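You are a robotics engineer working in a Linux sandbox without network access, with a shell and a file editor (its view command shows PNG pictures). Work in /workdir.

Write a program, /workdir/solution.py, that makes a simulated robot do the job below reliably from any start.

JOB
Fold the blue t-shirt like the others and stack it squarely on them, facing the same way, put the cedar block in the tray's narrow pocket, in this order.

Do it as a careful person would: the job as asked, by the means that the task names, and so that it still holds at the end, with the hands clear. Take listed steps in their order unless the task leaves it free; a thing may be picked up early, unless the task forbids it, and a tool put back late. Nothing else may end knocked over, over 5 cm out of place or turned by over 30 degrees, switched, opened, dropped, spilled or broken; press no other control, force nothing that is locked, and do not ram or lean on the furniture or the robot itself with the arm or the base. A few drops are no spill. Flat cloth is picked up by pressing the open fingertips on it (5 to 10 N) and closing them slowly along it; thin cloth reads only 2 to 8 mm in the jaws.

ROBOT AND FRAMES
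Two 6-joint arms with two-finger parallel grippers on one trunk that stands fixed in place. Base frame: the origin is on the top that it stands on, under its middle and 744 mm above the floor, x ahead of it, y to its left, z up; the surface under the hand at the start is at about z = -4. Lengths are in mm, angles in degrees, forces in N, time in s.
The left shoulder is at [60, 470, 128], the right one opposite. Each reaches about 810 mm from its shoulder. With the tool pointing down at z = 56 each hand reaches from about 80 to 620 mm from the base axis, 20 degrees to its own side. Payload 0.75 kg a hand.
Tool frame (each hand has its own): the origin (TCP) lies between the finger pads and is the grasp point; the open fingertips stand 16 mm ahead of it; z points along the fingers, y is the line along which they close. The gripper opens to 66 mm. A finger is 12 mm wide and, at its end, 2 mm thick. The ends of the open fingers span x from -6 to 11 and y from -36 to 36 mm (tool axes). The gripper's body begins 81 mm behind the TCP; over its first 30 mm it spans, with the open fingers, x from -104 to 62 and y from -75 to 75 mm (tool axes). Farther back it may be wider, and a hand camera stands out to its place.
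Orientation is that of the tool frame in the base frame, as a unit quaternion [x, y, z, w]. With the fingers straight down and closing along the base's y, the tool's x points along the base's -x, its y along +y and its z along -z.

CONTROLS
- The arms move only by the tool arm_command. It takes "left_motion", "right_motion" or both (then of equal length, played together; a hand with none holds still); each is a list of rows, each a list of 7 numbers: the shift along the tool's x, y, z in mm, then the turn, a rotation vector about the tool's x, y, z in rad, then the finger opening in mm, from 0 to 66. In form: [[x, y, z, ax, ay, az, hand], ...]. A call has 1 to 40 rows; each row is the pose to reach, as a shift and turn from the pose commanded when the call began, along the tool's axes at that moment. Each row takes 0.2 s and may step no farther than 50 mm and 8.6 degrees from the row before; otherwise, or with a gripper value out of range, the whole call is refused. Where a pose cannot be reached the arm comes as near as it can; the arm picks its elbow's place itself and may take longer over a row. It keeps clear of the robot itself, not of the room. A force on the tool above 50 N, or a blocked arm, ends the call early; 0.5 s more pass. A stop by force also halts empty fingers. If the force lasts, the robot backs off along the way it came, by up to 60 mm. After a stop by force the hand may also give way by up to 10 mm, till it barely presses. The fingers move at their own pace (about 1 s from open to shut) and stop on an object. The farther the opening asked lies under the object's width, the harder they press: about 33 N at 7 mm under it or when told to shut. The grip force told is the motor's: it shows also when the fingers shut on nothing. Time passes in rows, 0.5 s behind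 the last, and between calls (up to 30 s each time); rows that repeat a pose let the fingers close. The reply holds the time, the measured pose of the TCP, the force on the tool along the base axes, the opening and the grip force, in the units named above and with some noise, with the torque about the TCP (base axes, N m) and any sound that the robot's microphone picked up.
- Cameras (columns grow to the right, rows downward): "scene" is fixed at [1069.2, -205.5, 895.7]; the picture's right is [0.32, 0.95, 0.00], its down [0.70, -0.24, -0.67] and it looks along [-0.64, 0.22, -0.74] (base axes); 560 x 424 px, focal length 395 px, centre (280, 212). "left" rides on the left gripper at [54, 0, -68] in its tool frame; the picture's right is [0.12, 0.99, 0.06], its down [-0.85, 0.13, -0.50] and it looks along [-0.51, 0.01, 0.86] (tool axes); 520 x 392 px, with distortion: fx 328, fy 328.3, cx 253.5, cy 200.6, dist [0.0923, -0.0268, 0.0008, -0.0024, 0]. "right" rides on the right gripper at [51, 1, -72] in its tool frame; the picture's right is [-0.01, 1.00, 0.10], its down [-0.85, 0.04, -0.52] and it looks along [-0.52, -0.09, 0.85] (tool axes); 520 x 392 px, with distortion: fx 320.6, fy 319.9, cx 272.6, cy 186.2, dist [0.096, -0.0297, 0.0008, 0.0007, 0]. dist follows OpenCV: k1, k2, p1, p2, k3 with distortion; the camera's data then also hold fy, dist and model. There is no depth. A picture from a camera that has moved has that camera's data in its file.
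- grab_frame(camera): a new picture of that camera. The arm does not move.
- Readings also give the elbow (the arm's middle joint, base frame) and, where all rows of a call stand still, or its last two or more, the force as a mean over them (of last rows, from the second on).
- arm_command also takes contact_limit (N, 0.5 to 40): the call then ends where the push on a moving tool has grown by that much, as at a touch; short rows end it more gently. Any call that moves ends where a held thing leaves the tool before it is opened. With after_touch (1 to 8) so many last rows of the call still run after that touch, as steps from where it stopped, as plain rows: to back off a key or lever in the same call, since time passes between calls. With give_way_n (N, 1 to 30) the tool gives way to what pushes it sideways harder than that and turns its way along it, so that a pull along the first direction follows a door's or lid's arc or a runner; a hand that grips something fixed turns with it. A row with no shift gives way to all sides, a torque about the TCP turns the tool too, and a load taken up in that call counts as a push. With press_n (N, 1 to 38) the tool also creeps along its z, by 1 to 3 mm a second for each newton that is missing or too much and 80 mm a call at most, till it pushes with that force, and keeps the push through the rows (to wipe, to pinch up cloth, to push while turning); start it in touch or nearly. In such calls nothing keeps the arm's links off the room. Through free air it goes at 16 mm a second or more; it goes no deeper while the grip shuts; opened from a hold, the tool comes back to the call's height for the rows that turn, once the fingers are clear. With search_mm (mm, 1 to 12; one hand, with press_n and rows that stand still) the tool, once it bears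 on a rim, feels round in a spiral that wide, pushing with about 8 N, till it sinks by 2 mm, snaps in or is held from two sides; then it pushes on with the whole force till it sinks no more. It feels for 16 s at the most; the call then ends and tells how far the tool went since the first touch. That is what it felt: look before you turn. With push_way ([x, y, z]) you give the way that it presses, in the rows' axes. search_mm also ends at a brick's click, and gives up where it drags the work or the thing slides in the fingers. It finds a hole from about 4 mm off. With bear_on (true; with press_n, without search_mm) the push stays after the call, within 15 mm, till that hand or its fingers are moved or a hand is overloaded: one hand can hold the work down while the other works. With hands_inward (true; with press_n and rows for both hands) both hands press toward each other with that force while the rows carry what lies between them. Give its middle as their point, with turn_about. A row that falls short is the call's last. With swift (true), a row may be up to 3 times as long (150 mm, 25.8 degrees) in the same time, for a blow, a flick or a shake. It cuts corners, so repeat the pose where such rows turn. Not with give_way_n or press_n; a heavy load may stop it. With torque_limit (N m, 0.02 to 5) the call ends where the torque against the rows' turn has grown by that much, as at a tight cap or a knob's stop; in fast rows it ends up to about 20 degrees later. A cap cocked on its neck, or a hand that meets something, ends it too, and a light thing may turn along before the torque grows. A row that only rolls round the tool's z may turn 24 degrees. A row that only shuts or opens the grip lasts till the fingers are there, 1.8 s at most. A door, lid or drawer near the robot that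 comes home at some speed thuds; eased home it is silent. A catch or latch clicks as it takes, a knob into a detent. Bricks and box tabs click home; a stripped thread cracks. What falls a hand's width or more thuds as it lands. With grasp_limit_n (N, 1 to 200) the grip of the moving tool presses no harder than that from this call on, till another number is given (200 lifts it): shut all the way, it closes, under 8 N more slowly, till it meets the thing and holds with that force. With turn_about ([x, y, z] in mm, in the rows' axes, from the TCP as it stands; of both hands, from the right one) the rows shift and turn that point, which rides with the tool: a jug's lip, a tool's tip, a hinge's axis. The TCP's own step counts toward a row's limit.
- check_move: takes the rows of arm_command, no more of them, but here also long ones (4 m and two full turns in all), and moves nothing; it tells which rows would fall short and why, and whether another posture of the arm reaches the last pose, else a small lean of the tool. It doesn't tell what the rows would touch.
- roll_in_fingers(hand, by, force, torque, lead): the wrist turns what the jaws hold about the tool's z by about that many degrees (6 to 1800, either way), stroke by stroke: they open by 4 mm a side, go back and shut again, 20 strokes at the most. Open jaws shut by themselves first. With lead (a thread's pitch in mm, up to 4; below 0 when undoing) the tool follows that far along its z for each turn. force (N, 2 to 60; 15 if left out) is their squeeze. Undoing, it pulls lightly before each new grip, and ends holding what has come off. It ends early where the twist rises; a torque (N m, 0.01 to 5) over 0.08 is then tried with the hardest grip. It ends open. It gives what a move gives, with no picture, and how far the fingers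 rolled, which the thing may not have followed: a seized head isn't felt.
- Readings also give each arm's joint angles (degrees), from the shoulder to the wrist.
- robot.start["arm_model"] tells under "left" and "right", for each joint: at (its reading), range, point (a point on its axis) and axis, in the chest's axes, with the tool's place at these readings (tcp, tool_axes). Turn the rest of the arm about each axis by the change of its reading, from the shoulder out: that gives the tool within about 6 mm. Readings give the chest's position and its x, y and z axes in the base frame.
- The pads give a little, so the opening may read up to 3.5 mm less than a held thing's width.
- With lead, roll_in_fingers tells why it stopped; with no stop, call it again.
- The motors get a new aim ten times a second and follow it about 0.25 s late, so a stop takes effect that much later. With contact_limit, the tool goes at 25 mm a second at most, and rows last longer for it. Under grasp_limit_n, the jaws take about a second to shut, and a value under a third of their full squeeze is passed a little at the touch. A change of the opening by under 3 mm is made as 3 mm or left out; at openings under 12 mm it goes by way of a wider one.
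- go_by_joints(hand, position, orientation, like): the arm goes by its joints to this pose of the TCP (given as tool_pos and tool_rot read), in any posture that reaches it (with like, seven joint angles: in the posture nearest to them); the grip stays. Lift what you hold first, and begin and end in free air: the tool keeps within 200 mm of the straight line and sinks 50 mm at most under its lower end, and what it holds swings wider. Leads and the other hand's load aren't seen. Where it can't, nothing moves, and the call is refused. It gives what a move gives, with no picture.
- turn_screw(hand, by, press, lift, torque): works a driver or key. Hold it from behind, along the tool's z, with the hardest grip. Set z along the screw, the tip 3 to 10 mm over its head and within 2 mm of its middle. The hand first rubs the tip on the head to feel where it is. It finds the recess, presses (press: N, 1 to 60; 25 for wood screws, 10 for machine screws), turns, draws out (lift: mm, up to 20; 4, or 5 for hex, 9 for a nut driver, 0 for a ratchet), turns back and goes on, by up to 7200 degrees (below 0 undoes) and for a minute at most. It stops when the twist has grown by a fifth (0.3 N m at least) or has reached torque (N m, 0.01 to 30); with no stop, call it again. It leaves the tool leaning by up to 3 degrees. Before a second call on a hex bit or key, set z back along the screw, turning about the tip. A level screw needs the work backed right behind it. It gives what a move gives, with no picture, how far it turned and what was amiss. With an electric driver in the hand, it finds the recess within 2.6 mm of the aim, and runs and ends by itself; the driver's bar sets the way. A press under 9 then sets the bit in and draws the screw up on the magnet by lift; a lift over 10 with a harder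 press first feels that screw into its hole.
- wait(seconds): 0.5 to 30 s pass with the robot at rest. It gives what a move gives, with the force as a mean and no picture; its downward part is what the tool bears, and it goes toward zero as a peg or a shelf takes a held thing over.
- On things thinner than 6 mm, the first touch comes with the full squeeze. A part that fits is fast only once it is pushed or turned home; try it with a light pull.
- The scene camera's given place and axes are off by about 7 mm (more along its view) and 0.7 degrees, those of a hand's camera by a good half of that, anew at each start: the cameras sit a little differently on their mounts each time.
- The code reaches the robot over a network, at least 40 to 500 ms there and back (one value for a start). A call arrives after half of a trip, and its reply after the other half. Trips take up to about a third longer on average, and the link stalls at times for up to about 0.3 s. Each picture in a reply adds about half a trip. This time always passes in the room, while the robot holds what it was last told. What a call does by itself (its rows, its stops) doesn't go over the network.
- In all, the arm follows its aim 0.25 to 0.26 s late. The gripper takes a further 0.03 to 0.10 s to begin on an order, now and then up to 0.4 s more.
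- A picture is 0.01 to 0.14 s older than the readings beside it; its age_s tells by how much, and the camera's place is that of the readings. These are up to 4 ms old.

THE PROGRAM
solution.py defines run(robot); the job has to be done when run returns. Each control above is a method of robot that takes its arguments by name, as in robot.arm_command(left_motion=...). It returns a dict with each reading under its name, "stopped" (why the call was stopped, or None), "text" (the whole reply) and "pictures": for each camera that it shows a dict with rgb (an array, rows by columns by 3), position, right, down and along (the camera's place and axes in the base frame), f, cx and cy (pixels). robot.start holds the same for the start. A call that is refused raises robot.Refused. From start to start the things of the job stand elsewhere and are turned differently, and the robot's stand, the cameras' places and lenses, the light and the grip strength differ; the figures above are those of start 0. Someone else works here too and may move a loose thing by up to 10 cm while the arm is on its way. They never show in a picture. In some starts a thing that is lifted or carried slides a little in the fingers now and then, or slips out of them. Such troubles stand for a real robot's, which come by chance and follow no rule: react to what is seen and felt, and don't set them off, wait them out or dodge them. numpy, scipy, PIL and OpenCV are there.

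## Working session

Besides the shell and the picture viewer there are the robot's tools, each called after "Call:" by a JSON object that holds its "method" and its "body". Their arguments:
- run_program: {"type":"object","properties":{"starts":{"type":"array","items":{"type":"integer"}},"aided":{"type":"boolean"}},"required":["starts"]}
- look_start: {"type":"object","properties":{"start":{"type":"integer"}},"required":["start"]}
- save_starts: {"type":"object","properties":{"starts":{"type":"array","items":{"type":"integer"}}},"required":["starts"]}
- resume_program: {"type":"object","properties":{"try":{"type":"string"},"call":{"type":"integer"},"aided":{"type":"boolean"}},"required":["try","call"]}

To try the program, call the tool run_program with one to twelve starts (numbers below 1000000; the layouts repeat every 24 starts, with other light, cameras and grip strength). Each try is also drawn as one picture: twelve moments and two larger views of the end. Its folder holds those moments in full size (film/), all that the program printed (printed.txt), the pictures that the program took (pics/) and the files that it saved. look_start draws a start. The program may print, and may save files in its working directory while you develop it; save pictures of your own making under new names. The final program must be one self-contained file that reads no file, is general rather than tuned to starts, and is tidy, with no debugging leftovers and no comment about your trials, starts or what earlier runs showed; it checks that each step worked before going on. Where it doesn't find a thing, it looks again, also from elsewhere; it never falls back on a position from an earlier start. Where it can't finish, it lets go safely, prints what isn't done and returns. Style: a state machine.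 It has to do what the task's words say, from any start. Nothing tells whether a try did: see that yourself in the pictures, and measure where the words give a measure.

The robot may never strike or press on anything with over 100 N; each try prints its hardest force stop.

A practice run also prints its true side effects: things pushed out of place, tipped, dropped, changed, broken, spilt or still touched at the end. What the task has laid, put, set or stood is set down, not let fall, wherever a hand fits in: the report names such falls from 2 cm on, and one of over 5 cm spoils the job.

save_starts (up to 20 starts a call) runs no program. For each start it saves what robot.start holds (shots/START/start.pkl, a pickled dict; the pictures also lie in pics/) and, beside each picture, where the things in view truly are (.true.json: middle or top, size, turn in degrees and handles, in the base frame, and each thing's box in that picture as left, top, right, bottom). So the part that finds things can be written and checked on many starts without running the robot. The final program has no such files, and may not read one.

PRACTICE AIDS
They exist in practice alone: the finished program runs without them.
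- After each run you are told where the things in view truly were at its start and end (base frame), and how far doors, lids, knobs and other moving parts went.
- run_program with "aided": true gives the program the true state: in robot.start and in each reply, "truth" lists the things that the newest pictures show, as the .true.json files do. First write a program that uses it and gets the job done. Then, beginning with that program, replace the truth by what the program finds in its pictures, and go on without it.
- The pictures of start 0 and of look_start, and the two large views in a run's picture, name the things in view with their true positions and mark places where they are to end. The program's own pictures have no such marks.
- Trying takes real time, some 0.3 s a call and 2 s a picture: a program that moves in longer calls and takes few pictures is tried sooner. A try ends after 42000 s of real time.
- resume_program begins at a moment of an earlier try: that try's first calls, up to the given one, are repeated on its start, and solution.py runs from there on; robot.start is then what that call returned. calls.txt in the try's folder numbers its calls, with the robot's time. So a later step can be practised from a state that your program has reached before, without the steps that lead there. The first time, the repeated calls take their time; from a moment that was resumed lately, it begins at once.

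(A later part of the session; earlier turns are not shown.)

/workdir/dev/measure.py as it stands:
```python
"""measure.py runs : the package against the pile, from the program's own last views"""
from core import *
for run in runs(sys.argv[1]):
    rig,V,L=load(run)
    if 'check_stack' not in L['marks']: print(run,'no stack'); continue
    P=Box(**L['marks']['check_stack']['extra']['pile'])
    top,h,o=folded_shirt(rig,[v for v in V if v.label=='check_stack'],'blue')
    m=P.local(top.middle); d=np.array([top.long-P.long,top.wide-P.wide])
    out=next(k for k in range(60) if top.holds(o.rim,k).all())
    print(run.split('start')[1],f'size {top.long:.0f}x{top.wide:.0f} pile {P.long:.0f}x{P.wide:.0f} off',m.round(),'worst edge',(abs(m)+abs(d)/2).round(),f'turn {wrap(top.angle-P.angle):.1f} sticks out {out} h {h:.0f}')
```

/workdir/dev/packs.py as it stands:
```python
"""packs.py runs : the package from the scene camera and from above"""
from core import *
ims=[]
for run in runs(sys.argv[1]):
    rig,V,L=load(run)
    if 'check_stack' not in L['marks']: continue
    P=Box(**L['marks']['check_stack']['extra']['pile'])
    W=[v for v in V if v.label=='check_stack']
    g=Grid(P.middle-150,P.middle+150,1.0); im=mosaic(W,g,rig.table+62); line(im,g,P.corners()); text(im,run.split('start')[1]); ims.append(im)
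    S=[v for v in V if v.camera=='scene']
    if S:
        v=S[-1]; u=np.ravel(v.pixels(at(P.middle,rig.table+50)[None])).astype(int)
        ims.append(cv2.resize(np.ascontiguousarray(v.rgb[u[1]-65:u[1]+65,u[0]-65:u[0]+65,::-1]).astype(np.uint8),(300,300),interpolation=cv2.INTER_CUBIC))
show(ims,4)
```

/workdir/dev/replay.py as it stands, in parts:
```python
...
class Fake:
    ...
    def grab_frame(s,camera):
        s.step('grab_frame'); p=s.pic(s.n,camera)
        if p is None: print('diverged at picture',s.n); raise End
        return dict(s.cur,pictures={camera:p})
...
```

View /workdir/tmp/v3.png

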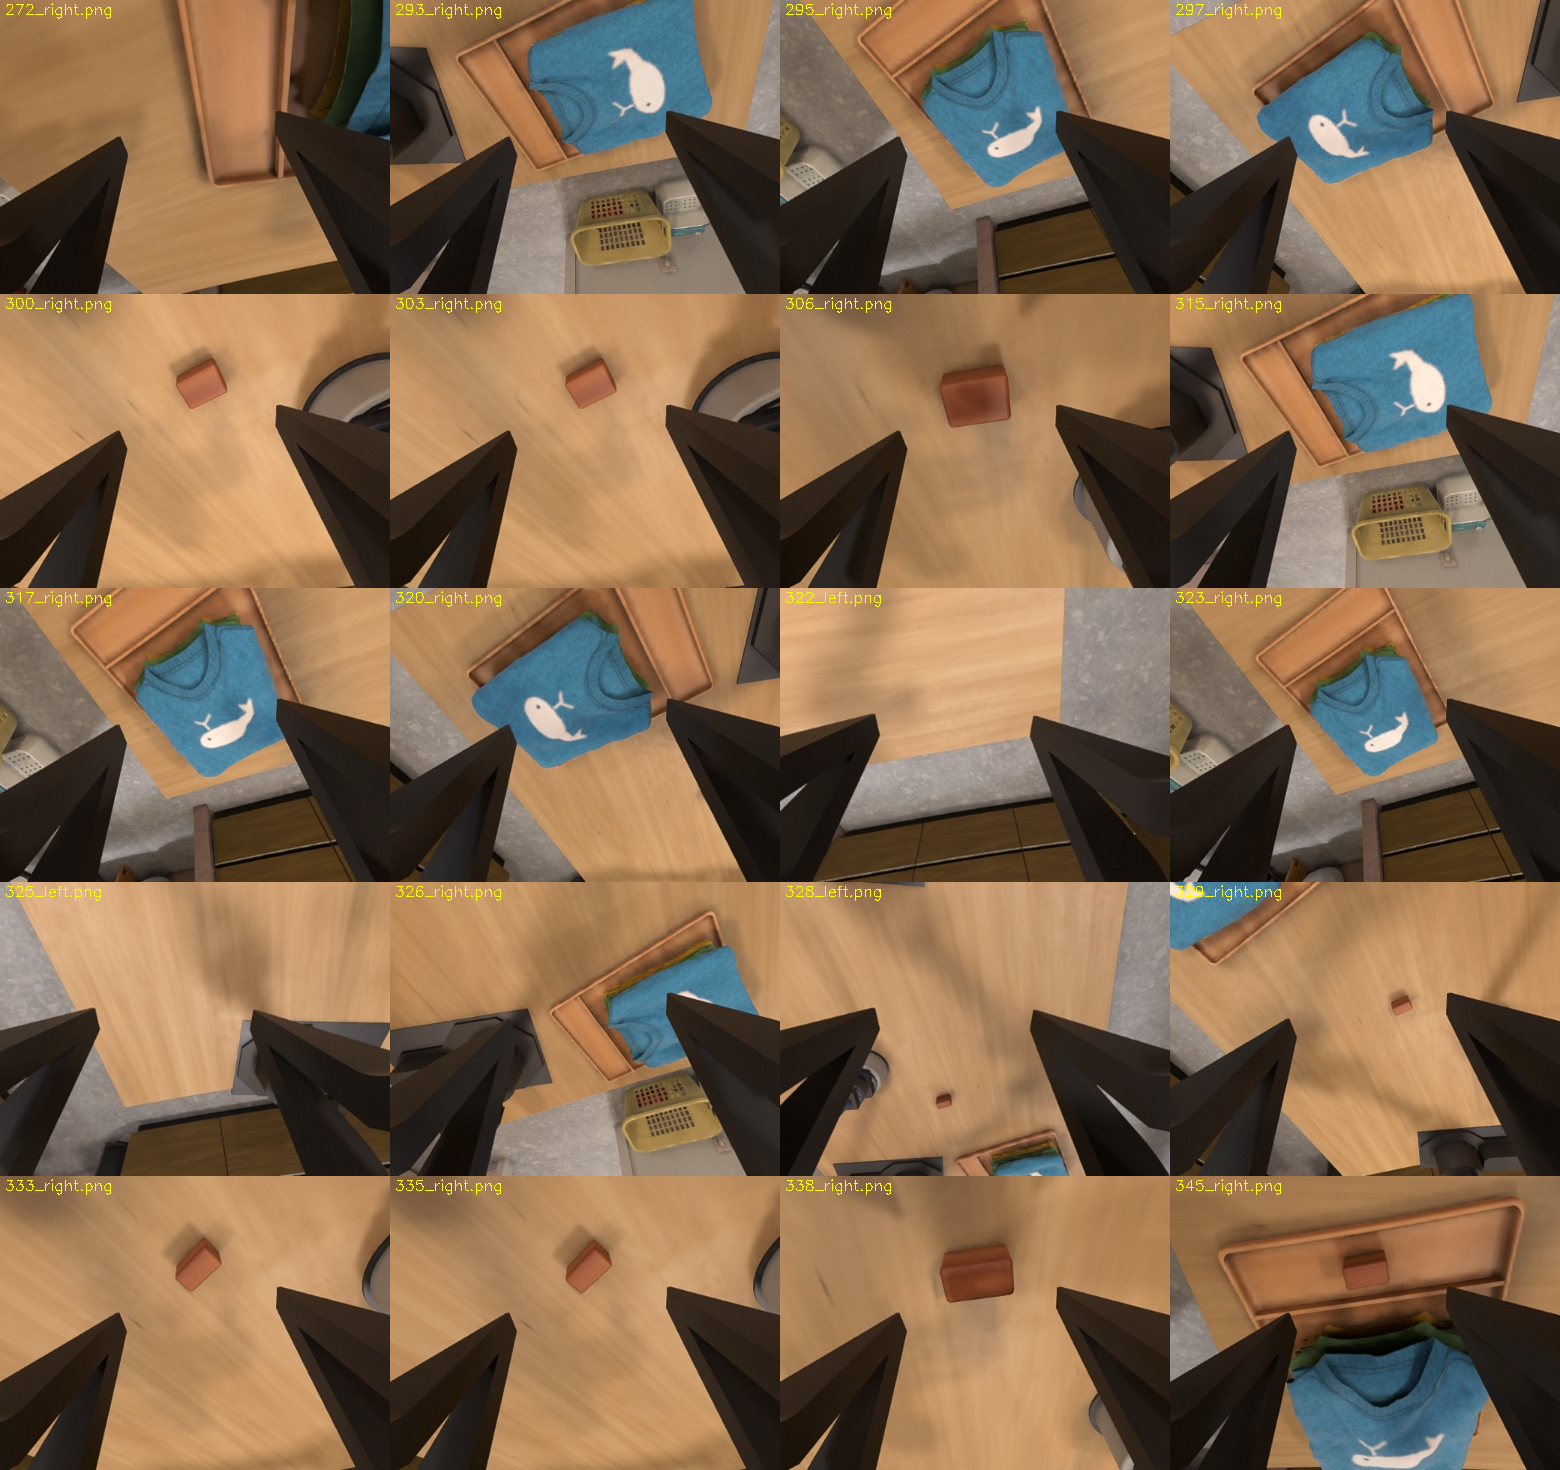

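```bash
cd /workdir && cp solution.py tmp/solution_081.py && cat src/b_motion.py && cat dev/build.py
```

```text
# ---------------------------------------------------------------- the arms

WIDE = 66.0
LOW_CAMERA = 34.0  # the lean from which a hand's camera comes down on the cloth
JOINT_FRICTION = np.array([0.25, 0.52, 0.6, 0.35, 0.2, 0.4])


@dataclass(frozen=True)
class Pose:
    """Where the fingertips truly are to be, how the tool is turned, and the opening."""
    tip: np.ndarray
    yaw: float
    grip: float
    lean: np.ndarray = field(default_factory=lambda: np.zeros(2))

    def but(self, **changes):
        return replace(self, **changes)

    def shifted(self, xy=(0.0, 0.0), z=0.0):
        return self.but(tip=self.tip + at(xy, z))

    def blend(self, other, part):
        return Pose(*(a + (b - a) * part for a, b in zip(vars(self).values(), vars(other).values())))


class Arm:
    """One arm: what it was told, what it reads, and how its readings err."""

    def __init__(self, side, reply):
        self.side = side
        self.error = np.zeros(15)
        self.slip = np.zeros(6)
        self.hidden = self.grey = self.wood = None
        self.misses = 0
        self.read(reply)
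        self.restart(self.opening)

    def read(self, reply):
        self.tcp = np.array(reply[self.side + "_tool_pos"], float)
        self.axes = Rotation.from_quat(reply[self.side + "_tool_rot"]).as_matrix()
        self.joints = joints_of(self.side, self.tcp, self.axes)
        self.opening = reply[self.side + "_grip_width"]
        self.squeeze = reply[self.side + "_grasp_force"]

    def misreading(self, joints, error=None):
        """True less read joint angles: fixed offsets and the links' flex."""
        error = self.error if error is None else error
        q = np.moveaxis(np.radians(joints), -1, 0)
        zero = np.zeros_like(q[0])
        reach = 0.6 * (np.sin(q[1] + ELBOW_BEND) + np.sin(q[1] + q[2]))
        return error[:6] + np.stack([zero, error[6] * reach, zero, error[7] * np.sin(q[3]),
                                     error[8] * np.sin(q[1] + q[2] + q[4]), zero], -1)

    def lag(self, joints):
        """Read less commanded joint angles: sag and friction."""
        upper, fore = np.sin(np.radians(joints[1]) + ELBOW_BEND), np.sin(np.radians(joints[1] + joints[2]))
        return np.array([0.0, 0.65 * (upper + fore), 0.72 * fore, 0.0, 0.0, 0.0]) - JOINT_FRICTION * self.slip

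    @property
    def tip(self):
        tcp, axes = pose_of(self.side, self.joints + self.misreading(self.joints))
        return tcp + FINGERTIP * axes[:, 2]

    def restart(self, grip):
        """Takes the pose that is read as the one that was meant."""
        axes = pose_of(self.side, self.joints + self.misreading(self.joints))[1]
        lean = unit(axes[:2, 2]) * np.degrees(np.arccos(np.clip(-axes[2, 2], -1, 1)))
        yaw = heading(-(turn([-lean[1], lean[0], 0.0]) @ axes)[:2, 0])
        self.pose = Pose(self.tip, wrap(yaw, self.joints[0]), grip, lean)
        self.aim = self.joints
        self.command = pose_of(self.side, self.joints - self.lag(self.joints))

    def reachable(self, pose):
        """The pose, leaned away from the shoulder as far as it takes to reach it."""
        outward = unit((pose.tip - shoulder(self.side))[:2])
        for extra in range(85):
            if reaches(self.side, pose.tip, tool_axes(pose.yaw, pose.lean + extra * outward)):
                return pose.but(lean=pose.lean + extra * outward)
        raise Trouble(f"the {self.side} hand cannot reach {np.round(pose.tip)}")

    def command_for(self, pose):
        """The command that brings the fingertips to pose, coming from the one before."""
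        axes = tool_axes(pose.yaw, pose.lean)
        joints = joints_of(self.side, pose.tip - FINGERTIP * axes[:, 2], axes)
        joints = joints - self.misreading(joints)
        self.slip = np.clip(self.slip + np.clip(wrap(joints - self.aim) / 0.6, -1, 1), -1, 1)
        self.aim = joints
        return pose_of(self.side, joints - self.lag(joints))

    def row(self, place, axes, grip):
        """A command as the robot takes it: from the last one, in the tool's axes."""
        origin, frame = self.command
        twist = Rotation.from_matrix(frame.T @ axes).as_rotvec()
        return np.r_[frame.T @ (place - origin), twist, np.clip(grip, 0, WIDE)].tolist()

    def level(self, tip, grip, yaw, slant, bank):
        """The pose at tip nearest to yaw and to the lean slant, with the line of closing tilted by bank."""
        yaw = wrap(yaw, heading((tip - shoulder(self.side))[:2]))
        choices = product(range(-75, 76, 5), range(-34, 51, 2))
        for swing, lean in sorted(choices, key=lambda c: np.hypot(1.5 * c[0], c[1] - slant) + 8 * max(c[1] - LOW_CAMERA, 0)):
            pose = Pose(tip, yaw + swing, grip, lean * toward(yaw + swing) + bank * toward(yaw + swing - 90))
            if reaches(self.side, tip + [0, 0, 30], tool_axes(pose.yaw, pose.lean)):
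                return pose
        raise Trouble(f"the {self.side} hand cannot reach {np.round(tip)}")


class Rig:
    """Both arms and the cameras."""

    def __init__(self, robot):
        self.robot = robot
        self.arms = {side: Arm(side, robot.start) for side in SIDES}
        self.left, self.right = self.arms.values()
        self.table = -4.0

    def spot(self, xy, height=0.0):
        return at(xy, self.table + height)

    def look(self, side):
        return View(self.robot.grab_frame(camera=side)["pictures"][side], self.arms[side])

    def swing(self, side, pose):
        """Takes a hand through free air to pose by its joints, with the elbow up."""
        arm = self.arms[side]
        pose = arm.reachable(pose.but(grip=arm.pose.grip))
        place, axes = arm.command_for(pose)
        like = np.insert(arm.aim * [-SIGN[side], 1, 1, -SIGN[side], 1, -SIGN[side]], 2, 0.0)
        reply = self.robot.go_by_joints(hand=side, position=place.tolist(), like=like.tolist(),
                                        orientation=Rotation.from_matrix(axes).as_quat().tolist())
        arm.read(reply)
        if reply["stopped"]:
            arm.restart(pose.grip)
            raise Trouble(f"a move ended early: {reply['stopped']}")
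        arm.pose, arm.command = pose, (place, axes)

    def is_clear(self, side, poses):
        """Whether the arm can pass through poses and keep some room to the robot itself."""
        arm = copy(self.arms[side])
        half_turned = arm.pose.but(yaw=(arm.pose.yaw + poses[0].yaw) / 2)
        poses = [half_turned] + [pose.shifted(6 * unit((shoulder(side) - pose.tip)[:2]), -6) for pose in poses]
        rows = [arm.row(*arm.command_for(arm.reachable(pose)), pose.grip) for pose in poses]
        return "short" not in self.robot.check_move(**{side + "_motion": rows})["text"]

    def move(self, ways, pace=42.0, trim=True, **options):
        """Moves the hands together through their lists of poses, pace mm a row at most."""
        rows = {side: [] for side in ways}
        for goals in zip(*ways.values()):
            legs = {side: (self.arms[side].pose, self.arms[side].reachable(goal)) for side, goal in zip(ways, goals)}
            count = int(np.ceil(max(max(length(b.tip - a.tip) / pace, 1.0,
                                        np.hypot(b.yaw - a.yaw, length(b.lean - a.lean)) / 7.5)
                                    for a, b in legs.values())))
            for k in range(1, count + 1):
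                self._extend(rows, {side: self.arms[side].reachable(a.blend(b, k / count))
                                    for side, (a, b) in legs.items()})
        count = len(next(iter(rows.values())))
        for first in range(0, count, 40):
            reply = self._send({side: r[first:first + 40] for side, r in rows.items()}, options)
            if reply["stopped"]:
                return reply
        for arm in (self.arms[side] for side in ways):
            place, axes = arm.command
            if "press_n" in options:
                creep = axes[:, 2] * ((arm.tcp - place) @ axes[:, 2] + 1.0)
                arm.command = place + creep, axes
                arm.pose = arm.pose.but(tip=arm.pose.tip + creep)
            elif trim:
                arm.command = place + 0.7 * np.clip(arm.tip - arm.pose.tip, -12, 12), axes
        return reply

    def _extend(self, rows, poses):
        """Adds the rows that lead to poses, each within the robot's step limits."""
        steps = {}
        for side, pose in poses.items():
            arm = self.arms[side]
            place, axes = rows[side][-1][:2] if rows[side] else arm.command
            new_place, new_axes = arm.command_for(pose)
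            twist = np.degrees(Rotation.from_matrix(axes.T @ new_axes).as_rotvec())
            steps[side] = place, axes, new_place - place, twist
            arm.pose = pose
        count = 1 + int(max(max(length(shift) / 49.5, length(twist) / 8.5) for _, _, shift, twist in steps.values()))
        for side, (place, axes, shift, twist) in steps.items():
            rows[side] += [(place + shift * k / count, axes @ turn(twist * k / count), poses[side].grip)
                           for k in range(1, count + 1)]

    def _send(self, rows, options):
        motions = {side + "_motion": [self.arms[side].row(*step) for step in way] for side, way in rows.items()}
        reply = self.robot.arm_command(**motions, **options)
        short = "out of reach" in reply["text"]
        for arm in self.arms.values():
            arm.read(reply)
        for side, way in rows.items():
            arm = self.arms[side]
            if reply["stopped"] or short:
                arm.restart(0.0 if arm.squeeze > 5 else arm.opening)
            else:
                arm.command = way[-1][:2]
        if short or (reply["stopped"] and "contact_limit" not in options):
            raise Trouble(f"a move ended early: {reply['stopped'] or 'out of reach'}")
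        return reply


#!/usr/bin/env python3
"""build.py experiment [run mark]"""
import sys,glob,pickle,base64,os
os.chdir('/workdir')
if not os.path.exists('tmp/starts.pkl'):
    pickle.dump({round(float(pickle.load(open(f,'rb'))['pictures']['scene']['position'][0]),1):int(f.split('/')[1]) for f in glob.glob('shots/*/start.pkl')},open('tmp/starts.pkl','wb'))
out=''.join(open(f).read() for f in sorted(glob.glob('src/[a-y]_*.py')))+open('dev/harness.py').read()
out+=f"STARTS = {pickle.load(open('tmp/starts.pkl','rb'))}\n"
if len(sys.argv)>2:
    run=glob.glob('runs/'+sys.argv[2])[0]; m=pickle.load(open(run+'/log.pkl','rb'))['marks'][sys.argv[3]]
    out+=f"RESUME = pickle.loads(base64.b64decode({base64.b64encode(pickle.dumps(m))!r}))\n"; print('resume',run,m['n'])
else: out+="RESUME = None\n"
for e in sys.argv[1].split(','): out+=open(f'dev/{e}.py').read()
open('solution.py','w').write(out); compile(out,'solution.py','exec')
```

```bash
cd /workdir && cat > solution.py <<'E'
def run(robot):
    print(robot.start["text"][:900])
    for cam in "right", "scene":
        r = robot.grab_frame(camera=cam)
        print([t for t in r["truth"] if "block" in str(t)])
E
```

```text
(no output)
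```

Call:
{"method": "resume_program", "body": {"try": "081_start6067", "call": 269, "aided": true}}

```text
start 6067: the program ran to its end; ended at 406 s after 2 calls; force stops 0; side effects: the hand isn't clear of cedar block; picture: runs/083_start6067/film.png
truly, at the start (base frame, mm): blue whale t-shirt middle [333.0, 363.0, 29.0], its own corners (two of the hem, then the upper outer ends) [[300.0, 357.0, 6.0], [324.0, 346.0, -1.0], [377.0, 269.0, -1.0], [322.0, 466.0, 0.0]], the middle of its top edge [379.0, 373.0, 0.0], 21% lying open; cedar block middle [205.0, 291.0, 8.0], turned -67.0 degrees; tray's narrow pocket top [286.0, -477.0, 3.0], turned 113.0 degrees; folded green t-shirt middle [436.0, -415.0, 33.0]; folded yellow t-shirt middle [437.0, -411.0, 13.0]; bamboo wardrobe tray middle [404.0, -427.0, 6.0], turned 113.0 degrees
truly, at the end (base frame, mm): blue whale t-shirt middle [456.0, -398.0, 54.0], its own corners (two of the hem, then the upper outer ends) [[378.0, -454.0, 44.0], [355.0, -397.0, 44.0], [432.0, -439.0, 53.0], [429.0, -363.0, 41.0]], the middle of its top edge [352.0, -440.0, 47.0], 28% lying open; cedar block middle [181.0, -95.0, 14.0], turned -169.0 degrees; tray's narrow pocket top [289.0, -468.0, 3.0], turned 114.0 degrees; bamboo wardrobe tray middle [406.0, -416.0, 6.0], turned 114.0 degrees; folded yellow t-shirt middle [440.0, -401.0, 12.0]; folded green t-shirt middle [439.0, -404.0, 31.0]
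time: 405.7
left_tool_pos: [324.9, 447.7, 273.5]
left_tool_rot: [0.147, 0.989, 0.028, -0.011]
left_wrist_force: [4.9, 0.0, 2.5]
left_moment: [0.02, -0.03, -0.04]
left_grip_width: 66.0
left_grasp_force: 0.1
left_joint angles: [7.2, -16.4, 0.0, 98.6, -3.2, 98.9, -10.2]
left_elbow: [32.8, 472.8, 433.0]
right_tool_pos: [132.4, -78.7, 33.8]
right_tool_rot: [0.775, -0.631, 0.004, -0.02]
right_wrist_force: [-1.4, 4.2, 11.3]
right_moment: [-0.04, -0.3, 0.08]
right_grip_width: 58.5
right_grasp_force: 0.0
right_joint angles: [80.3, 16.4, 0.0, 107.1, -2.0, 54.7, -20.3]
right_elbow: [83.8, -330.0, 399.0]
right joints allow a turn about the tool's z of: [190.0, -150.0]
chest position: [0.1, -0.1, 128.0]
chest axes: [[1.0, 0.0, 0.0001], [0.0, 1.0, 0.0], [-0.0001, 0.0, 1.0]]
[{'name': 'cedar block', 'centre': [181.0, -95.0, 14.0], 'size': [37.0, 28.0, 21.0], 'yaw': -169.0, 'tilt': 29, 'foot_top_z': [-2.0, 30.0]}]
[{'name': 'cedar block', 'centre': [181.0, -95.0, 14.0], 'size': [37.0, 28.0, 21.0], 'yaw': -169.0, 'tilt': 30, 'foot_top_z': [-2.0, 30.0]}]
```

Call:
{"method": "resume_program", "body": {"try": "081_start6067", "call": 270, "aided": true}}

```text
start 6067: the program ran to its end; ended at 407 s after 2 calls; force stops 0; side effects: the hand isn't clear of cedar block; picture: runs/084_start6067/film.png
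truly, at the start (base frame, mm): blue whale t-shirt middle [333.0, 363.0, 29.0], its own corners (two of the hem, then the upper outer ends) [[300.0, 357.0, 6.0], [324.0, 346.0, -1.0], [377.0, 269.0, -1.0], [322.0, 466.0, 0.0]], the middle of its top edge [379.0, 373.0, 0.0], 21% lying open; cedar block middle [205.0, 291.0, 8.0], turned -67.0 degrees; tray's narrow pocket top [286.0, -477.0, 3.0], turned 113.0 degrees; folded green t-shirt middle [436.0, -415.0, 33.0]; folded yellow t-shirt middle [437.0, -411.0, 13.0]; bamboo wardrobe tray middle [404.0, -427.0, 6.0], turned 113.0 degrees
truly, at the end (base frame, mm): blue whale t-shirt middle [456.0, -398.0, 54.0], its own corners (two of the hem, then the upper outer ends) [[378.0, -454.0, 44.0], [355.0, -397.0, 44.0], [432.0, -439.0, 53.0], [429.0, -363.0, 41.0]], the middle of its top edge [352.0, -440.0, 47.0], 28% lying open; cedar block middle [178.0, -105.0, 12.0], turned -161.0 degrees; tray's narrow pocket top [289.0, -468.0, 3.0], turned 114.0 degrees; bamboo wardrobe tray middle [406.0, -416.0, 6.0], turned 114.0 degrees; folded yellow t-shirt middle [440.0, -401.0, 12.0]; folded green t-shirt middle [439.0, -404.0, 31.0]
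time: 407.0
left_tool_pos: [324.9, 447.7, 273.5]
left_tool_rot: [0.147, 0.989, 0.028, -0.011]
left_wrist_force: [4.9, 0.0, 2.5]
left_moment: [0.02, -0.03, -0.04]
left_grip_width: 66.0
left_grasp_force: 0.1
left_joint angles: [7.2, -16.4, 0.0, 98.6, -3.2, 98.9, -10.2]
left_elbow: [32.8, 472.8, 433.0]
right_tool_pos: [134.2, -92.1, 17.1]
right_tool_rot: [0.774, -0.633, 0.013, -0.003]
right_wrist_force: [-0.3, 1.2, 1.3]
right_moment: [-0.07, 0.06, -0.08]
right_grip_width: 0.0
right_grasp_force: 22.7
right_joint angles: [79.7, 17.4, 0.0, 109.4, -1.8, 53.6, -20.7]
right_elbow: [85.8, -326.0, 397.0]
right joints allow a turn about the tool's z of: [190.0, -150.0]
chest position: [0.1, -0.1, 128.0]
chest axes: [[1.0, 0.0, 0.0], [0.0, 1.0, 0.0], [0.0, 0.0, 1.0]]
[{'name': 'cedar block', 'centre': [178.0, -105.0, 12.0], 'size': [37.0, 28.0, 21.0], 'yaw': -161.0, 'tilt': 90, 'foot_top_z': [-2.0, 26.0]}]
[{'name': 'cedar block', 'centre': [178.0, -105.0, 12.0], 'size': [37.0, 28.0, 21.0], 'yaw': -161.0, 'tilt': 90, 'foot_top_z': [-2.0, 26.0]}]
```

```bash
cd /workdir && cp tmp/solution_081.py solution.py; ls runs | tail -3
```

```text
081_start6078
083_start6067
084_start6067
```

```bash
cd /workdir && cmp solution.py /tmp/check.py && echo final; python3 - <<'E'
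import cv2,glob,numpy as np
rows=[]
for s in (6075,6077,6078):
    r=f'runs/081_start{s}'
    f=sorted(glob.glob(r+'/pics/*.png'))[-7:-4]
    ims=[cv2.imread(p) for p in f]
    for im in ims: cv2.putText(im,str(s),(4,14),0,.5,(0,255,255),1)
    rows.append(np.hstack(ims))
cv2.imwrite('tmp/v3.png',np.vstack(rows))
E
```

```text
final
```

View /workdir/tmp/v3.png

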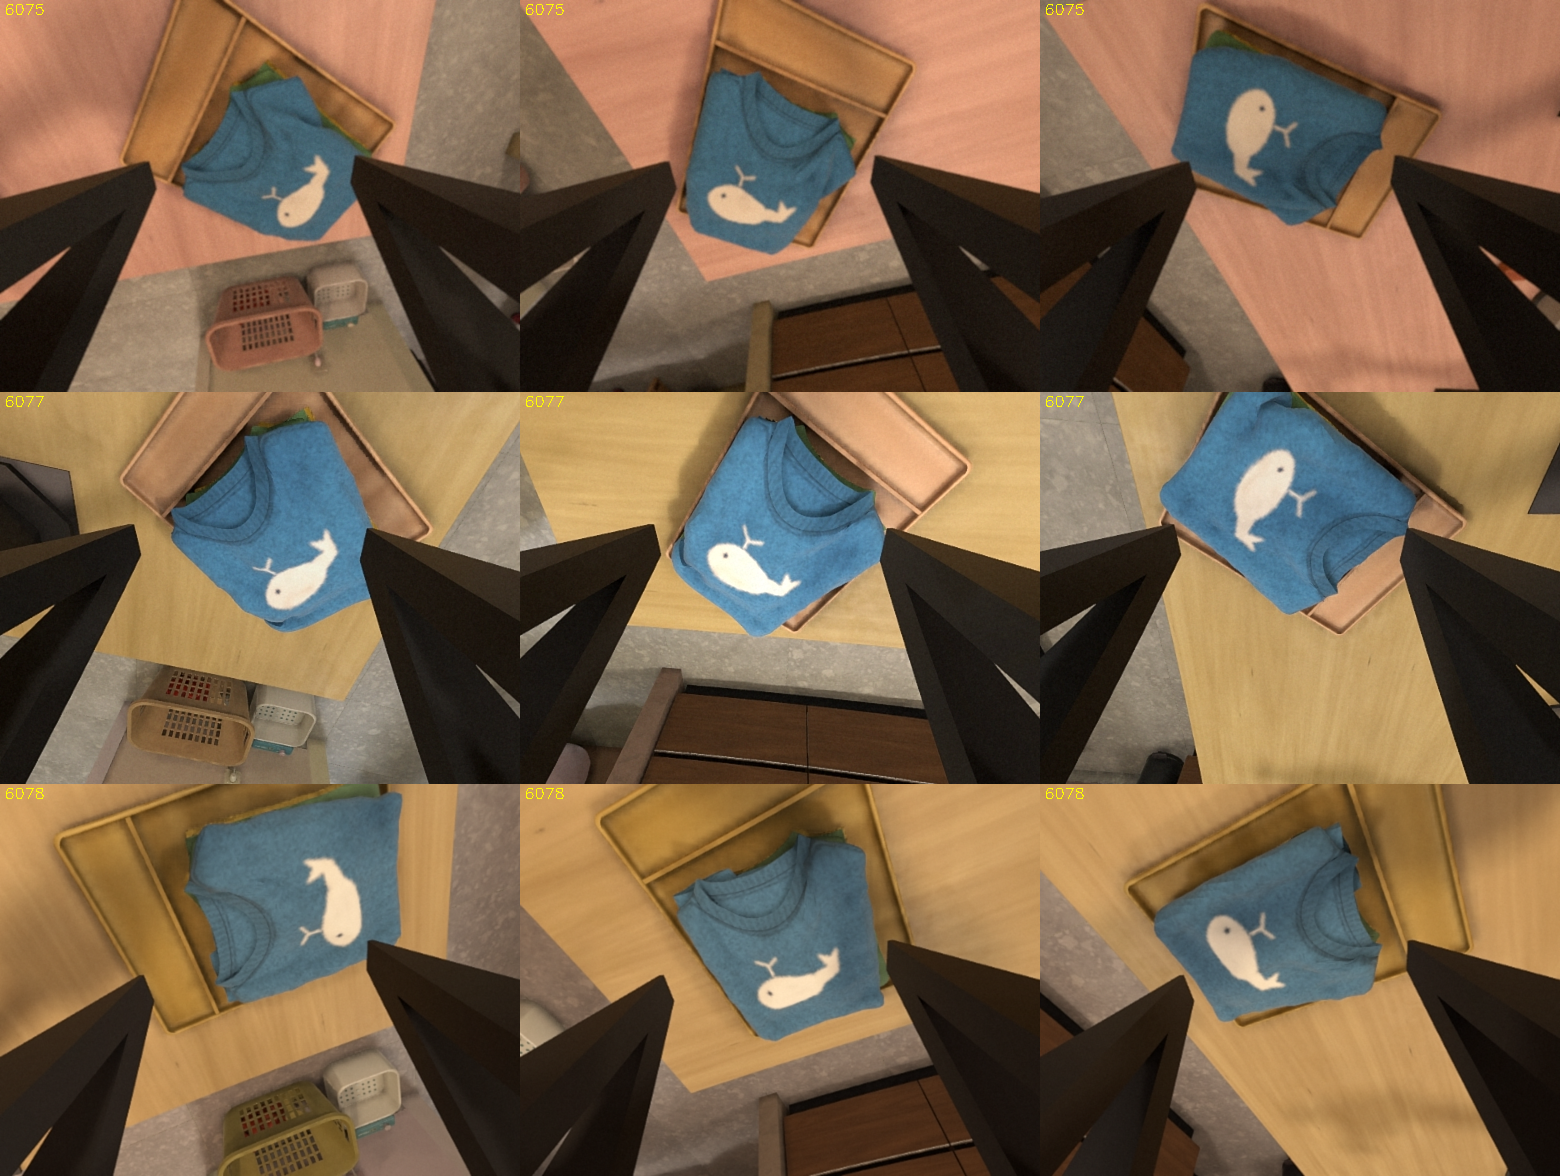

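```bash
cd /workdir/dev && python3 measure.py '073_*'; python3 measure.py '075_*'; python3 measure.py '080_*'; python3 packs.py '073_*'; ls ../runs/081_start6075
```

```text
6043 size 214x187 pile 215x179 off [-8. -7.] worst edge [ 8. 11.] turn -5.8 sticks out 7 h 70
6044 size 212x187 pile 215x180 off [-6. -5.] worst edge [7. 9.] turn -4.4 sticks out 5 h 68
6045 size 210x184 pile 214x180 off [-12.  -4.] worst edge [14.  6.] turn -3.4 sticks out 7 h 68
6046 size 216x182 pile 215x182 off [-5. -4.] worst edge [5. 4.] turn -0.9 sticks out 4 h 68
6047 size 213x186 pile 215x178 off [ 1. -2.] worst edge [2. 5.] turn -3.6 sticks out 4 h 68
6048 size 203x182 pile 207x178 off [2. 0.] worst edge [4. 2.] turn -2.8 sticks out 5 h 74
6049 size 206x187 pile 214x179 off [-1.  1.] worst edge [5. 4.] turn -3.4 sticks out 4 h 68
6050 size 205x175 pile 216x180 off [-2.  1.] worst edge [8. 4.] turn -3.5 sticks out 7 h 72
6051 size 214x176 pile 214x179 off [-10.   3.] worst edge [10.  5.] turn -1.4 sticks out 6 h 70
6052 size 214x191 pile 212x180 off [-4. -5.] worst edge [ 5. 10.] turn -5.5 sticks out 5 h 68
6053 size 219x191 pile 213x180 off [-6.  3.] worst edge [8. 8.] turn -1.3 sticks out 6 h 70
6054 size 213x181 pile 216x180 off [-8. -2.] worst edge [9. 3.] turn -0.9 sticks out 6 h 68
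6055 size 215x190 pile 216x179 off [-3.  2.] worst edge [4. 8.] turn -0.1 sticks out 5 h 72
6056 size 218x185 pile 215x180 off [-10.  -0.] worst edge [11.  3.] turn -1.1 sticks out 8 h 70
6057 size 216x181 pile 216x179 off [-7. -7.] worst edge [7. 8.] turn -2.0 sticks out 4 h 72
6058 size 211x178 pile 215x179 off [-1.  1.] worst edge [3. 1.] turn -1.8 sticks out 6 h 68
6059 size 212x164 pile 214x178 off [-11.  -1.] worst edge [11.  8.] turn 3.2 sticks out 4 h 74
6060 size 210x176 pile 213x180 off [-7. -2.] worst edge [9. 4.] turn 0.8 sticks out 4 h 74
6061 size 205x173 pile 214x180 off [ 1. -1.] worst edge [5. 4.] turn -3.5 sticks out 2 h 72
6062 size 211x186 pile 215x179 off [-4.  4.] worst edge [6. 8.] turn -0.5 sticks out 4 h 76
6063 size 218x182 pile 216x179 off [-3.  5.] worst edge [4. 7.] turn -3.5 sticks out 5 h 70
6064 size 209x176 pile 216x178 off [-6.  2.] worst edge [9. 3.] turn -3.2 sticks out 2 h 66
6065 size 210x177 pile 216x183 off [-5. -3.] worst edge [8. 6.] turn -0.5 sticks out 4 h 70
/workdir/runs/075_start6066 no stack
6038 size 214x183 pile 216x179 off [1. 2.] worst edge [2. 3.] turn -5.4 sticks out 3 h 70
6045 size 205x180 pile 214x180 off [-7. -1.] worst edge [12.  1.] turn -0.2 sticks out 4 h 74
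6059 size 202x181 pile 214x177 off [-6. -4.] worst edge [12.  6.] turn -2.1 sticks out 7 h 74
6066 size 215x183 pile 215x181 off [-5. -3.] worst edge [5. 4.] turn -1.9 sticks out 8 h 68
calls.txt
dev.txt
film
film.png
log.pkl
pics
printed.txt
solution.py
```

View /workdir/tmp/v.png

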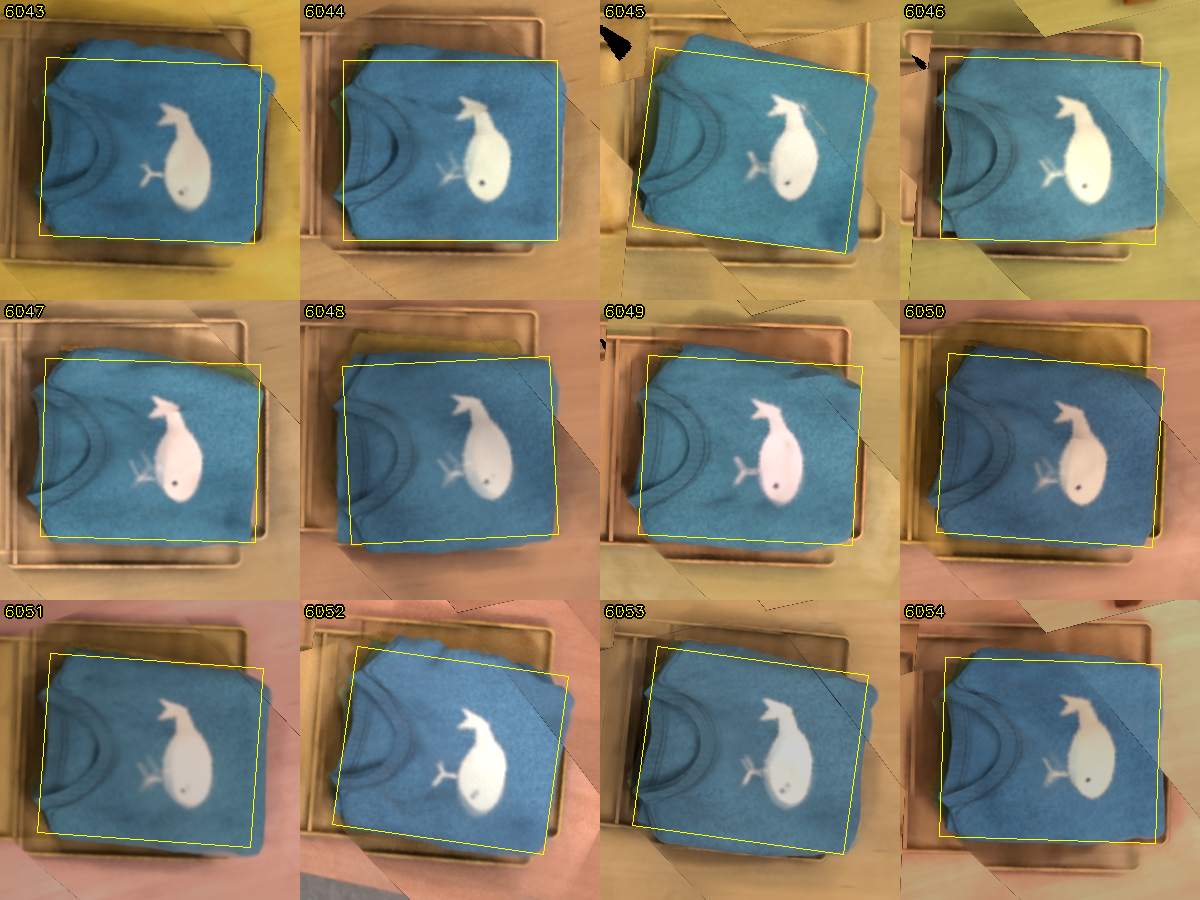

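```bash
cd /workdir/dev && ls; cat core.py; cat ../runs/081_start6075/dev.txt | head -80; cat probe.py
```

```text
ba.py
ba2.py
bcore.py
blocks.py
bodies.py
bset.py
build.py
cole.py
colp.py
cols.py
cols2.py
cols3.py
core.py
crops.py
e1.py
e2.py
e3.py
e4.py
e5.py
e6.py
e7.py
e8.py
ed.py
edgeblock.py
edgetest.py
ends.py
fake.py
flow.sh
g1.py
g2.py
g3.py
g4.py
g5.py
g6.py
g7.py
g8.py
geo.py
greens.py
grips.py
halves.py
harness.py
hems.py
insp.py
kin.py
lib0.py
measure.py
newblock.py
nocloth.py
outl.py
packs.py
piles.py
pinches.py
probe.py
quality.py
r1.py
r2.py
r3.py
replay.py
searches.py
sheet.py
short.py
show.sh
slides.py
st.sh
stacks.py
steps.py
stress.py
t1.py
t10.py
t11.py
t2.py
t3.py
t4.py
t5.py
t6.py
t7.py
t8.py
t9.py
tops.py
u1.py
u10.py
u11.py
u2.py
u3.py
u4.py
u5.py
u6.py
u7.py
u8.py
u9.py
vis.py
x1.py
x2.py
x3.py
x4.py
x5.py
x6.py
x7.py
x8.py
import glob
for f in sorted(glob.glob('/workdir/src/[a-y]_*.py')): exec(compile(open(f).read(), f, 'exec'))
import pickle, types, os, sys
sys.path.insert(0, '/workdir/dev'); import vis
np.set_printoptions(precision=1, suppress=True, linewidth=190)
_view_init = View.__init__
def _any_view(self, picture, arm):
    if arm: return _view_init(self, picture, arm)
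    _view_init(self, picture, types.SimpleNamespace(side='left', joints=np.zeros(6), axes=np.eye(3), tcp=np.zeros(3), error=np.zeros(15), misreading=lambda *a: 0))
    self.position, self.axes = self.mount; self.arm = None
View.__init__ = _any_view
def load(run):
    """rig stub and views of a dev run"""
    L = pickle.load(open(run+'/log.pkl', 'rb')); arms = {}
    for h in SIDES:
        a = arms[h] = Arm.__new__(Arm); a.side = h; a.hidden = False
        for m in L['marks'].values(): a.hidden = m['arms'][h].get('hidden', False); a.wood = m['arms'][h].get('wood')
        if a.wood is None and L['views']: a.wood = np.median([tint(v['picture']['rgb'])[0][20:130,160:360] for v in L['views'] if v['camera'] == h and v['label'] == 'gauge'],axis=(0,1,2))
        G = [v['picture']['rgb'].max(2) for v in L['views'] if v['camera'] == h and v['label'] == 'gauge']
        if G and a.hidden is False: b = blur(np.percentile(G, 80, axis=0), 1.0); a.hidden = grown(b < .5*np.percentile(b, 80), 5)
    V = []
    for v in L['views']:
        a = arms.get(v['camera'])
        if a: vars(a).update(v['arm'])
        w = View(v['picture'], a); w.label, w.n, w.camera, w.truth = v['label'], v['n'], v['camera'], {t['name']: t for t in v['truth'] or []}; V.append(w)
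        w.state = w.label; w.label = ([k for k, m in L['marks'].items() if m['n'] < w.n] or [w.label])[-1]
    for h, a in arms.items():
        G = [v for v in V if v.label == 'gauge' and v.camera == h]
        if G: learn_tints(a, G)
    rig = Rig.__new__(Rig); rig.arms = arms; rig.left, rig.right = arms.values(); rig.table = L['views'][-1]['table'] if V else 0
    return rig, V, L
def runs(g): return sum([sorted(glob.glob('/workdir/runs/'+x), key=lambda r: (r.split('_start')[0], int(r.split('_start')[1]))) for x in g.split(',')], [])
def mosaic(views, grid, z):
    acc = 0; W = 1e-6
    for v in views:
        w = ndimage.distance_transform_edt(np.pad(~(v.arm.hidden if v.arm else np.zeros(v.rgb.shape[:2], bool)), 1))[1:-1, 1:-1]
        im, w = v.from_above(grid, z, v.rgb*190/np.percentile(v.rgb, 92), np.minimum(w, 15))
        w = w/((grid.xy-v.position[:2])**2).sum(2).clip(1e4)**3*1e18; acc = acc+im*w[..., None]; W = W+w
    return np.ascontiguousarray(np.clip(acc/W[..., None], 0, 255).astype(np.uint8)[..., ::-1])
def px(grid, p): return np.round(grid.index(np.asarray(p)[..., :2])[..., ::-1]).astype(np.int32)
def dot(im, grid, p, c=(0, 0, 255), r=3): cv2.circle(im, tuple(map(int, px(grid, p))), r, c, -1)
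def line(im, grid, P, c=(0, 255, 255), closed=True): cv2.polylines(im, [px(grid, P)], closed, c)
def text(im, t, row=0): cv2.putText(im, str(t), (4, 16+16*row), 0, 0.5, (0, 0, 0), 3); cv2.putText(im, str(t), (4, 16+16*row), 0, 0.5, (0, 255, 255), 1)
def show(ims, n, f='v'): cv2.imwrite(f'/workdir/tmp/{f}.png', vis.grid(ims, n))
== gauge 0
[1] go_by_joints None 
[2] go_by_joints None 
[3] gauge rows=10 t=5.0 real=0   ['']
    l [331.  198.6 257.8] d=[ 1.  -1.4  1.8] yaw=-90 lean=[0. 0.] F=[0.0, -0.6, 0.3] w=66.0 g=0.0
[5] gauge rows=5 t=7.0 real=0   ['']
    l [219.6  78.3 144.3] d=[-0.4 -1.7 -1.7] yaw=-120 lean=[0. 0.] F=[0.0, -0.6, 0.3] w=66.0 g=0.0
[7] gauge rows=7 t=9.3 real=0   ['']
    l [260.6 -59.8 198.5] d=[0.6 0.2 2.5] yaw=-70 lean=[  6. -15.] F=[0.0, -0.6, 0.3] w=66.0 g=0.0
[9] gauge rows=5 t=11.3 real=0   ['']
    l [300.8  30.6 137.3] d=[0.8 0.6 1.3] yaw=-55 lean=[20. 10.] F=[0.0, -0.6, 0.3] w=66.0 g=0.0
[11] gauge rows=5 t=13.3 real=0   ['']
    l [402.8  19.6 139. ] d=[ 2.8 -0.4  3. ] yaw=-30 lean=[ 5. -6.] F=[0.0, -0.6, 0.3] w=66.0 g=0.0
[13] gauge rows=6 t=15.6 real=0   ['']
    l [219.8 199.9 197. ] d=[-0.2 -0.1  1. ] yaw=-20 lean=[ 20. -25.] F=[0.0, -0.6, 0.3] w=66.0 g=0.0
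[15] gauge rows=7 t=17.9 real=0   ['']
    l [329.5  58.8 249.2] d=[-0.5 -1.2  3.2] yaw=20 lean=[ -8. -11.] F=[0.0, -0.6, 0.3] w=66.0 g=0.0
[17] gauge rows=5 t=19.9 real=0   ['']
    l [423.6 231.2 197.9] d=[3.6 1.2 1.9] yaw=30 lean=[-25. -25.] F=[0.0, -0.6, 0.3] w=66.0 g=0.0
[19] gauge rows=7 t=22.2 real=0   ['']
    l [238.1 101.1 158.7] d=[-1.9  1.1  2.7] yaw=60 lean=[ 15. -10.] F=[0.0, -0.6, 0.3] w=66.0 g=0.0
[21] gauge rows=6 t=24.3 real=0   ['']
    l [381.6 120.5 148. ] d=[1.6 0.5 2. ] yaw=95 lean=[  0. -25.] F=[0.0, -0.6, 0.3] w=66.0 g=0.0
[23] gauge rows=16 t=28.5 real=0   ['']
    l [330.  440.  256.1] d=[-0.   0.   0.1] yaw=-20 lean=[0. 0.] F=[0.0, -0.6, 0.3] w=66.0 g=0.0
[24] gauge rows=10 t=31.1 real=0   ['']
    r [ 330.8 -199.3  255.6] d=[ 0.8  0.7 -0.4] yaw=90 lean=[0. 0.] F=[-0.2, -0.8, 0.6] w=66.0 g=0.0
[26] gauge rows=5 t=33.1 real=0   ['']
    r [218.5 -80.  146.3] d=[-1.5  0.   0.3] yaw=120 lean=[0. 0.] F=[-0.2, -0.8, 0.6] w=66.0 g=0.0
[28] gauge rows=7 t=35.4 real=0   ['']
    r [260.1  58.1 198. ] d=[ 0.1 -1.9  2. ] yaw=70 lean=[ 6. 15.] F=[-0.2, -0.8, 0.6] w=66.0 g=0.0
[30] gauge rows=5 t=37.4 real=0   ['']
    r [300.1 -29.4 134.9] d=[ 0.1  0.6 -1.1] yaw=55 lean=[ 20. -10.] F=[-0.2, -0.8, 0.6] w=66.0 g=0.0
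[32] gauge rows=5 t=39.3 real=0   ['']
    r [402.5 -22.  138.8] d=[ 2.5 -2.   2.8] yaw=30 lean=[5. 6.] F=[-0.2, -0.8, 0.6] w=66.0 g=0.0
[34] gauge rows=6 t=41.4 real=0   ['']
    r [ 222.7 -202.1  198.9] d=[ 2.7 -2.1  2.9] yaw=20 lean=[20. 25.] F=[-0.2, -0.8, 0.6] w=66.0 g=0.0
[36] gauge rows=7 t=43.8 real=0   ['']
    r [330.2 -61.1 249.2] d=[ 0.2 -1.1  3.2] yaw=-20 lean=[-8. 11.] F=[-0.2, -0.8, 0.6] w=66.0 g=0.0
[38] gauge rows=5 t=45.7 real=0   ['']
    r [ 419.2 -235.9  194.4] d=[-0.8 -5.9 -1.6] yaw=-30 lean=[-25.  25.] F=[-0.2, -0.8, 0.6] w=66.0 g=0.0
[40] gauge rows=7 t=48.1 real=0   ['']
    r [ 238.3 -100.5  159.3] d=[-1.7 -0.5  3.3] yaw=-60 lean=[15. 10.] F=[-0.2, -0.8, 0.6] w=66.0 g=0.0
[42] gauge rows=6 t=50.2 real=0   ['']
    r [ 384.5 -121.   147.8] d=[ 4.5 -1.   1.8] yaw=-95 lean=[ 0. 25.] F=[-0.2, -0.8, 0.6] w=66.0 g=0.0
[44] gauge rows=16 t=54.4 real=0   ['']
    r [ 330.  -440.   256.1] d=[-0.  -0.   0.1] yaw=20 lean=[0. 0.] F=[-0.2, -0.8, 0.6] w=66.0 g=0.0
    ~ calibrate 0.2985275517832903
== survey 44
[45] survey rows=4 t=59.4 real=4   ['']
    l [247.9 401.3 341.4] d=[-2.1  1.3 -1.1] yaw=0 lean=[ 1. -0.] F=[0.0, -0.6, 0.3] w=66.0 g=0.0
    r [ 249.6 -400.6  341.4] d=[-0.4 -0.6 -1.1] yaw=0 lean=[1. 0.] F=[-0.2, -0.8, 0.6] w=66.0 g=0.0
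[48] survey rows=4 t=61.6 real=5   ['']
    l [330.  440.  252.5] d=[ 0. -0.  0.] yaw=-20 lean=[0. 0.] F=[0.0, -0.6, 0.3] w=66.0 g=0.0
[49] survey rows=11 t=64.4 real=5   ['']
    r [ 454.1 -257.1  291.8] d=[-1.1 -1.  -0.6] yaw=-80 lean=[4. 1.] F=[-0.2, -0.8, 0.6] w=66.0 g=0.0
[51] survey rows=11 t=67.6 real=5   ['']
    r [ 393.5 -348.   290.6] d=[ 1.5  1.7 -1.9] yaw=0 lean=[0. 0.] F=[-0.2, -0.8, 0.6] w=66.0 g=0.0
[53] survey rows=12 t=70.9 real=5   ['']
    r [ 492.8 -448.8  293.6] d=[0.  1.7 1. ] yaw=90 lean=[0. 0.] F=[-0.2, -0.8, 0.6] w=66.0 g=0.0
    ~ folded_shirt (Box([ 531.8 -350.8] 158.2° 211x178), np.float64(40.0))
    ~ fit_tray (np.float64(0.5312933654087768), Box([ 490.4 -347. ] -15.0° 319x237))
    ~ fit_tray (np.float64(3.239747839660642), Box([ 503.2 -336.1] -22.8° 313x233))
== park_block 54
[55] park_block rows=13 t=75.9 real=6   ['']
    l [246.9 400.9 344. ] d=[-3.1  0.9  1.5] yaw=0 lean=[ 1. -0.] F=[0.0, -0.6, 0.3] w=66.0 g=0.0
    r [ 248.3 -401.7  340.6] d=[-1.7 -1.7 -1.9] yaw=0 lean=[1. 0.] F=[-0.2, -0.8, 0.6] w=66.0 g=0.0
    ~ find_block Box([224.1 392.7] 172.1° 41x30)
[58] park_block rows=4 t=80.0 real=8   ['']
    r [ 330.  -440.   252.5] d=[-0.  0.  0.] yaw=20 lean=[0. 0.] F=[-0.2, -0.8, 0.6] w=66.0 g=0.0
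[59] park_block rows=6 t=82.1 real=8   ['']
    l [200.5 403.7 116.7] d=[ 1.1 -0.6 -0.8] yaw=-25 lean=[0. 0.] F=[0.0, -0.6, 0.3] w=66.0 g=0.0
    ~ block_near Box([224.6 392.8] 172.4° 40x30)
[61] park_block rows=1 t=84.5 real=10   ['']
    l [200.7 403.9 116.6] d=[ 0.8 -0.6 -0.9] yaw=-25 lean=[0. 0.] F=[0.0, -0.6, 0.3] w=66.0 g=0.0
    ~ block_near Box([224.2 393.4] 172.5° 40x30)
    ~ crowding 0.0
    ~ crowding 0.0
[63] check_move None short
[64] check_move None short
def spy(name, show=lambda r: r):
    f = globals()[name]
    def g(*a, **k):
        try: r = f(*a, **k)
        except Trouble as e: log('    ~', name, 'TROUBLE', e); raise
        log('    ~', name, show(r)); return r
    globals()[name] = g
Box.__repr__ = lambda b: f'Box({b.middle} {b.angle:.1f}° {b.long:.0f}x{b.wide:.0f})'
def _bodies(o): return int(o.area/100), *[f'[{b.angle:.0f}° w{b.width:.0f} wav{b.waviness:.0f} l{b.long:.0f} chest{length(np.subtract(*b.sides(FOLD_LINE).values())):.0f} {b.origin}]' for b in (Body(o, 0), Body(o, -45))]
for _n in ('calibrate', 'shift_seen', 'find_block', 'block_near', 'fit_tray', 'crowding'): spy(_n)
spy('folded_shirt', lambda r: r[:2]); spy('find_shirt', _bodies)
def _state(name):
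    f = getattr(Job, name)
    def g(self):
        T = self.rig.robot
        T.mark(name, **{k: (dict(vars(v)) if isinstance(v, Box) else (v.grid.low, v.grid.cell, np.packbits(v.mask), v.mask.shape) if isinstance(v, Outline) else set(v) if isinstance(v, set) else v) for k, v in vars(self).items() if k != 'rig'})
        try: return f(self)
        except (Trouble, T.Refused) as e: log('!! TROUBLE', name, e); raise
        finally: T.save()
    setattr(Job, name, g)
def run(robot):
    T = Tap(robot); job = Job(T); T.attach(job.rig)
    if RESUME:
        for k, v in RESUME['extra'].items():
            if isinstance(v, dict): v = Box(**v)
            elif isinstance(v, tuple): v = Outline(Grid(v[0], v[0]+(np.array(v[3])-.5)*v[1], v[1]), np.unpackbits(v[2])[:np.prod(v[3])].reshape(v[3]) > 0)
            setattr(job, k, v)
        Job.gauge = lambda s: RESUME['name']
    for n in Job.TRIES: _state(n)
    try: job.run(); T.mark('end')
    except Exception as e: log(traceback.format_exc()); print(repr(e))
    finally: T.save()
```

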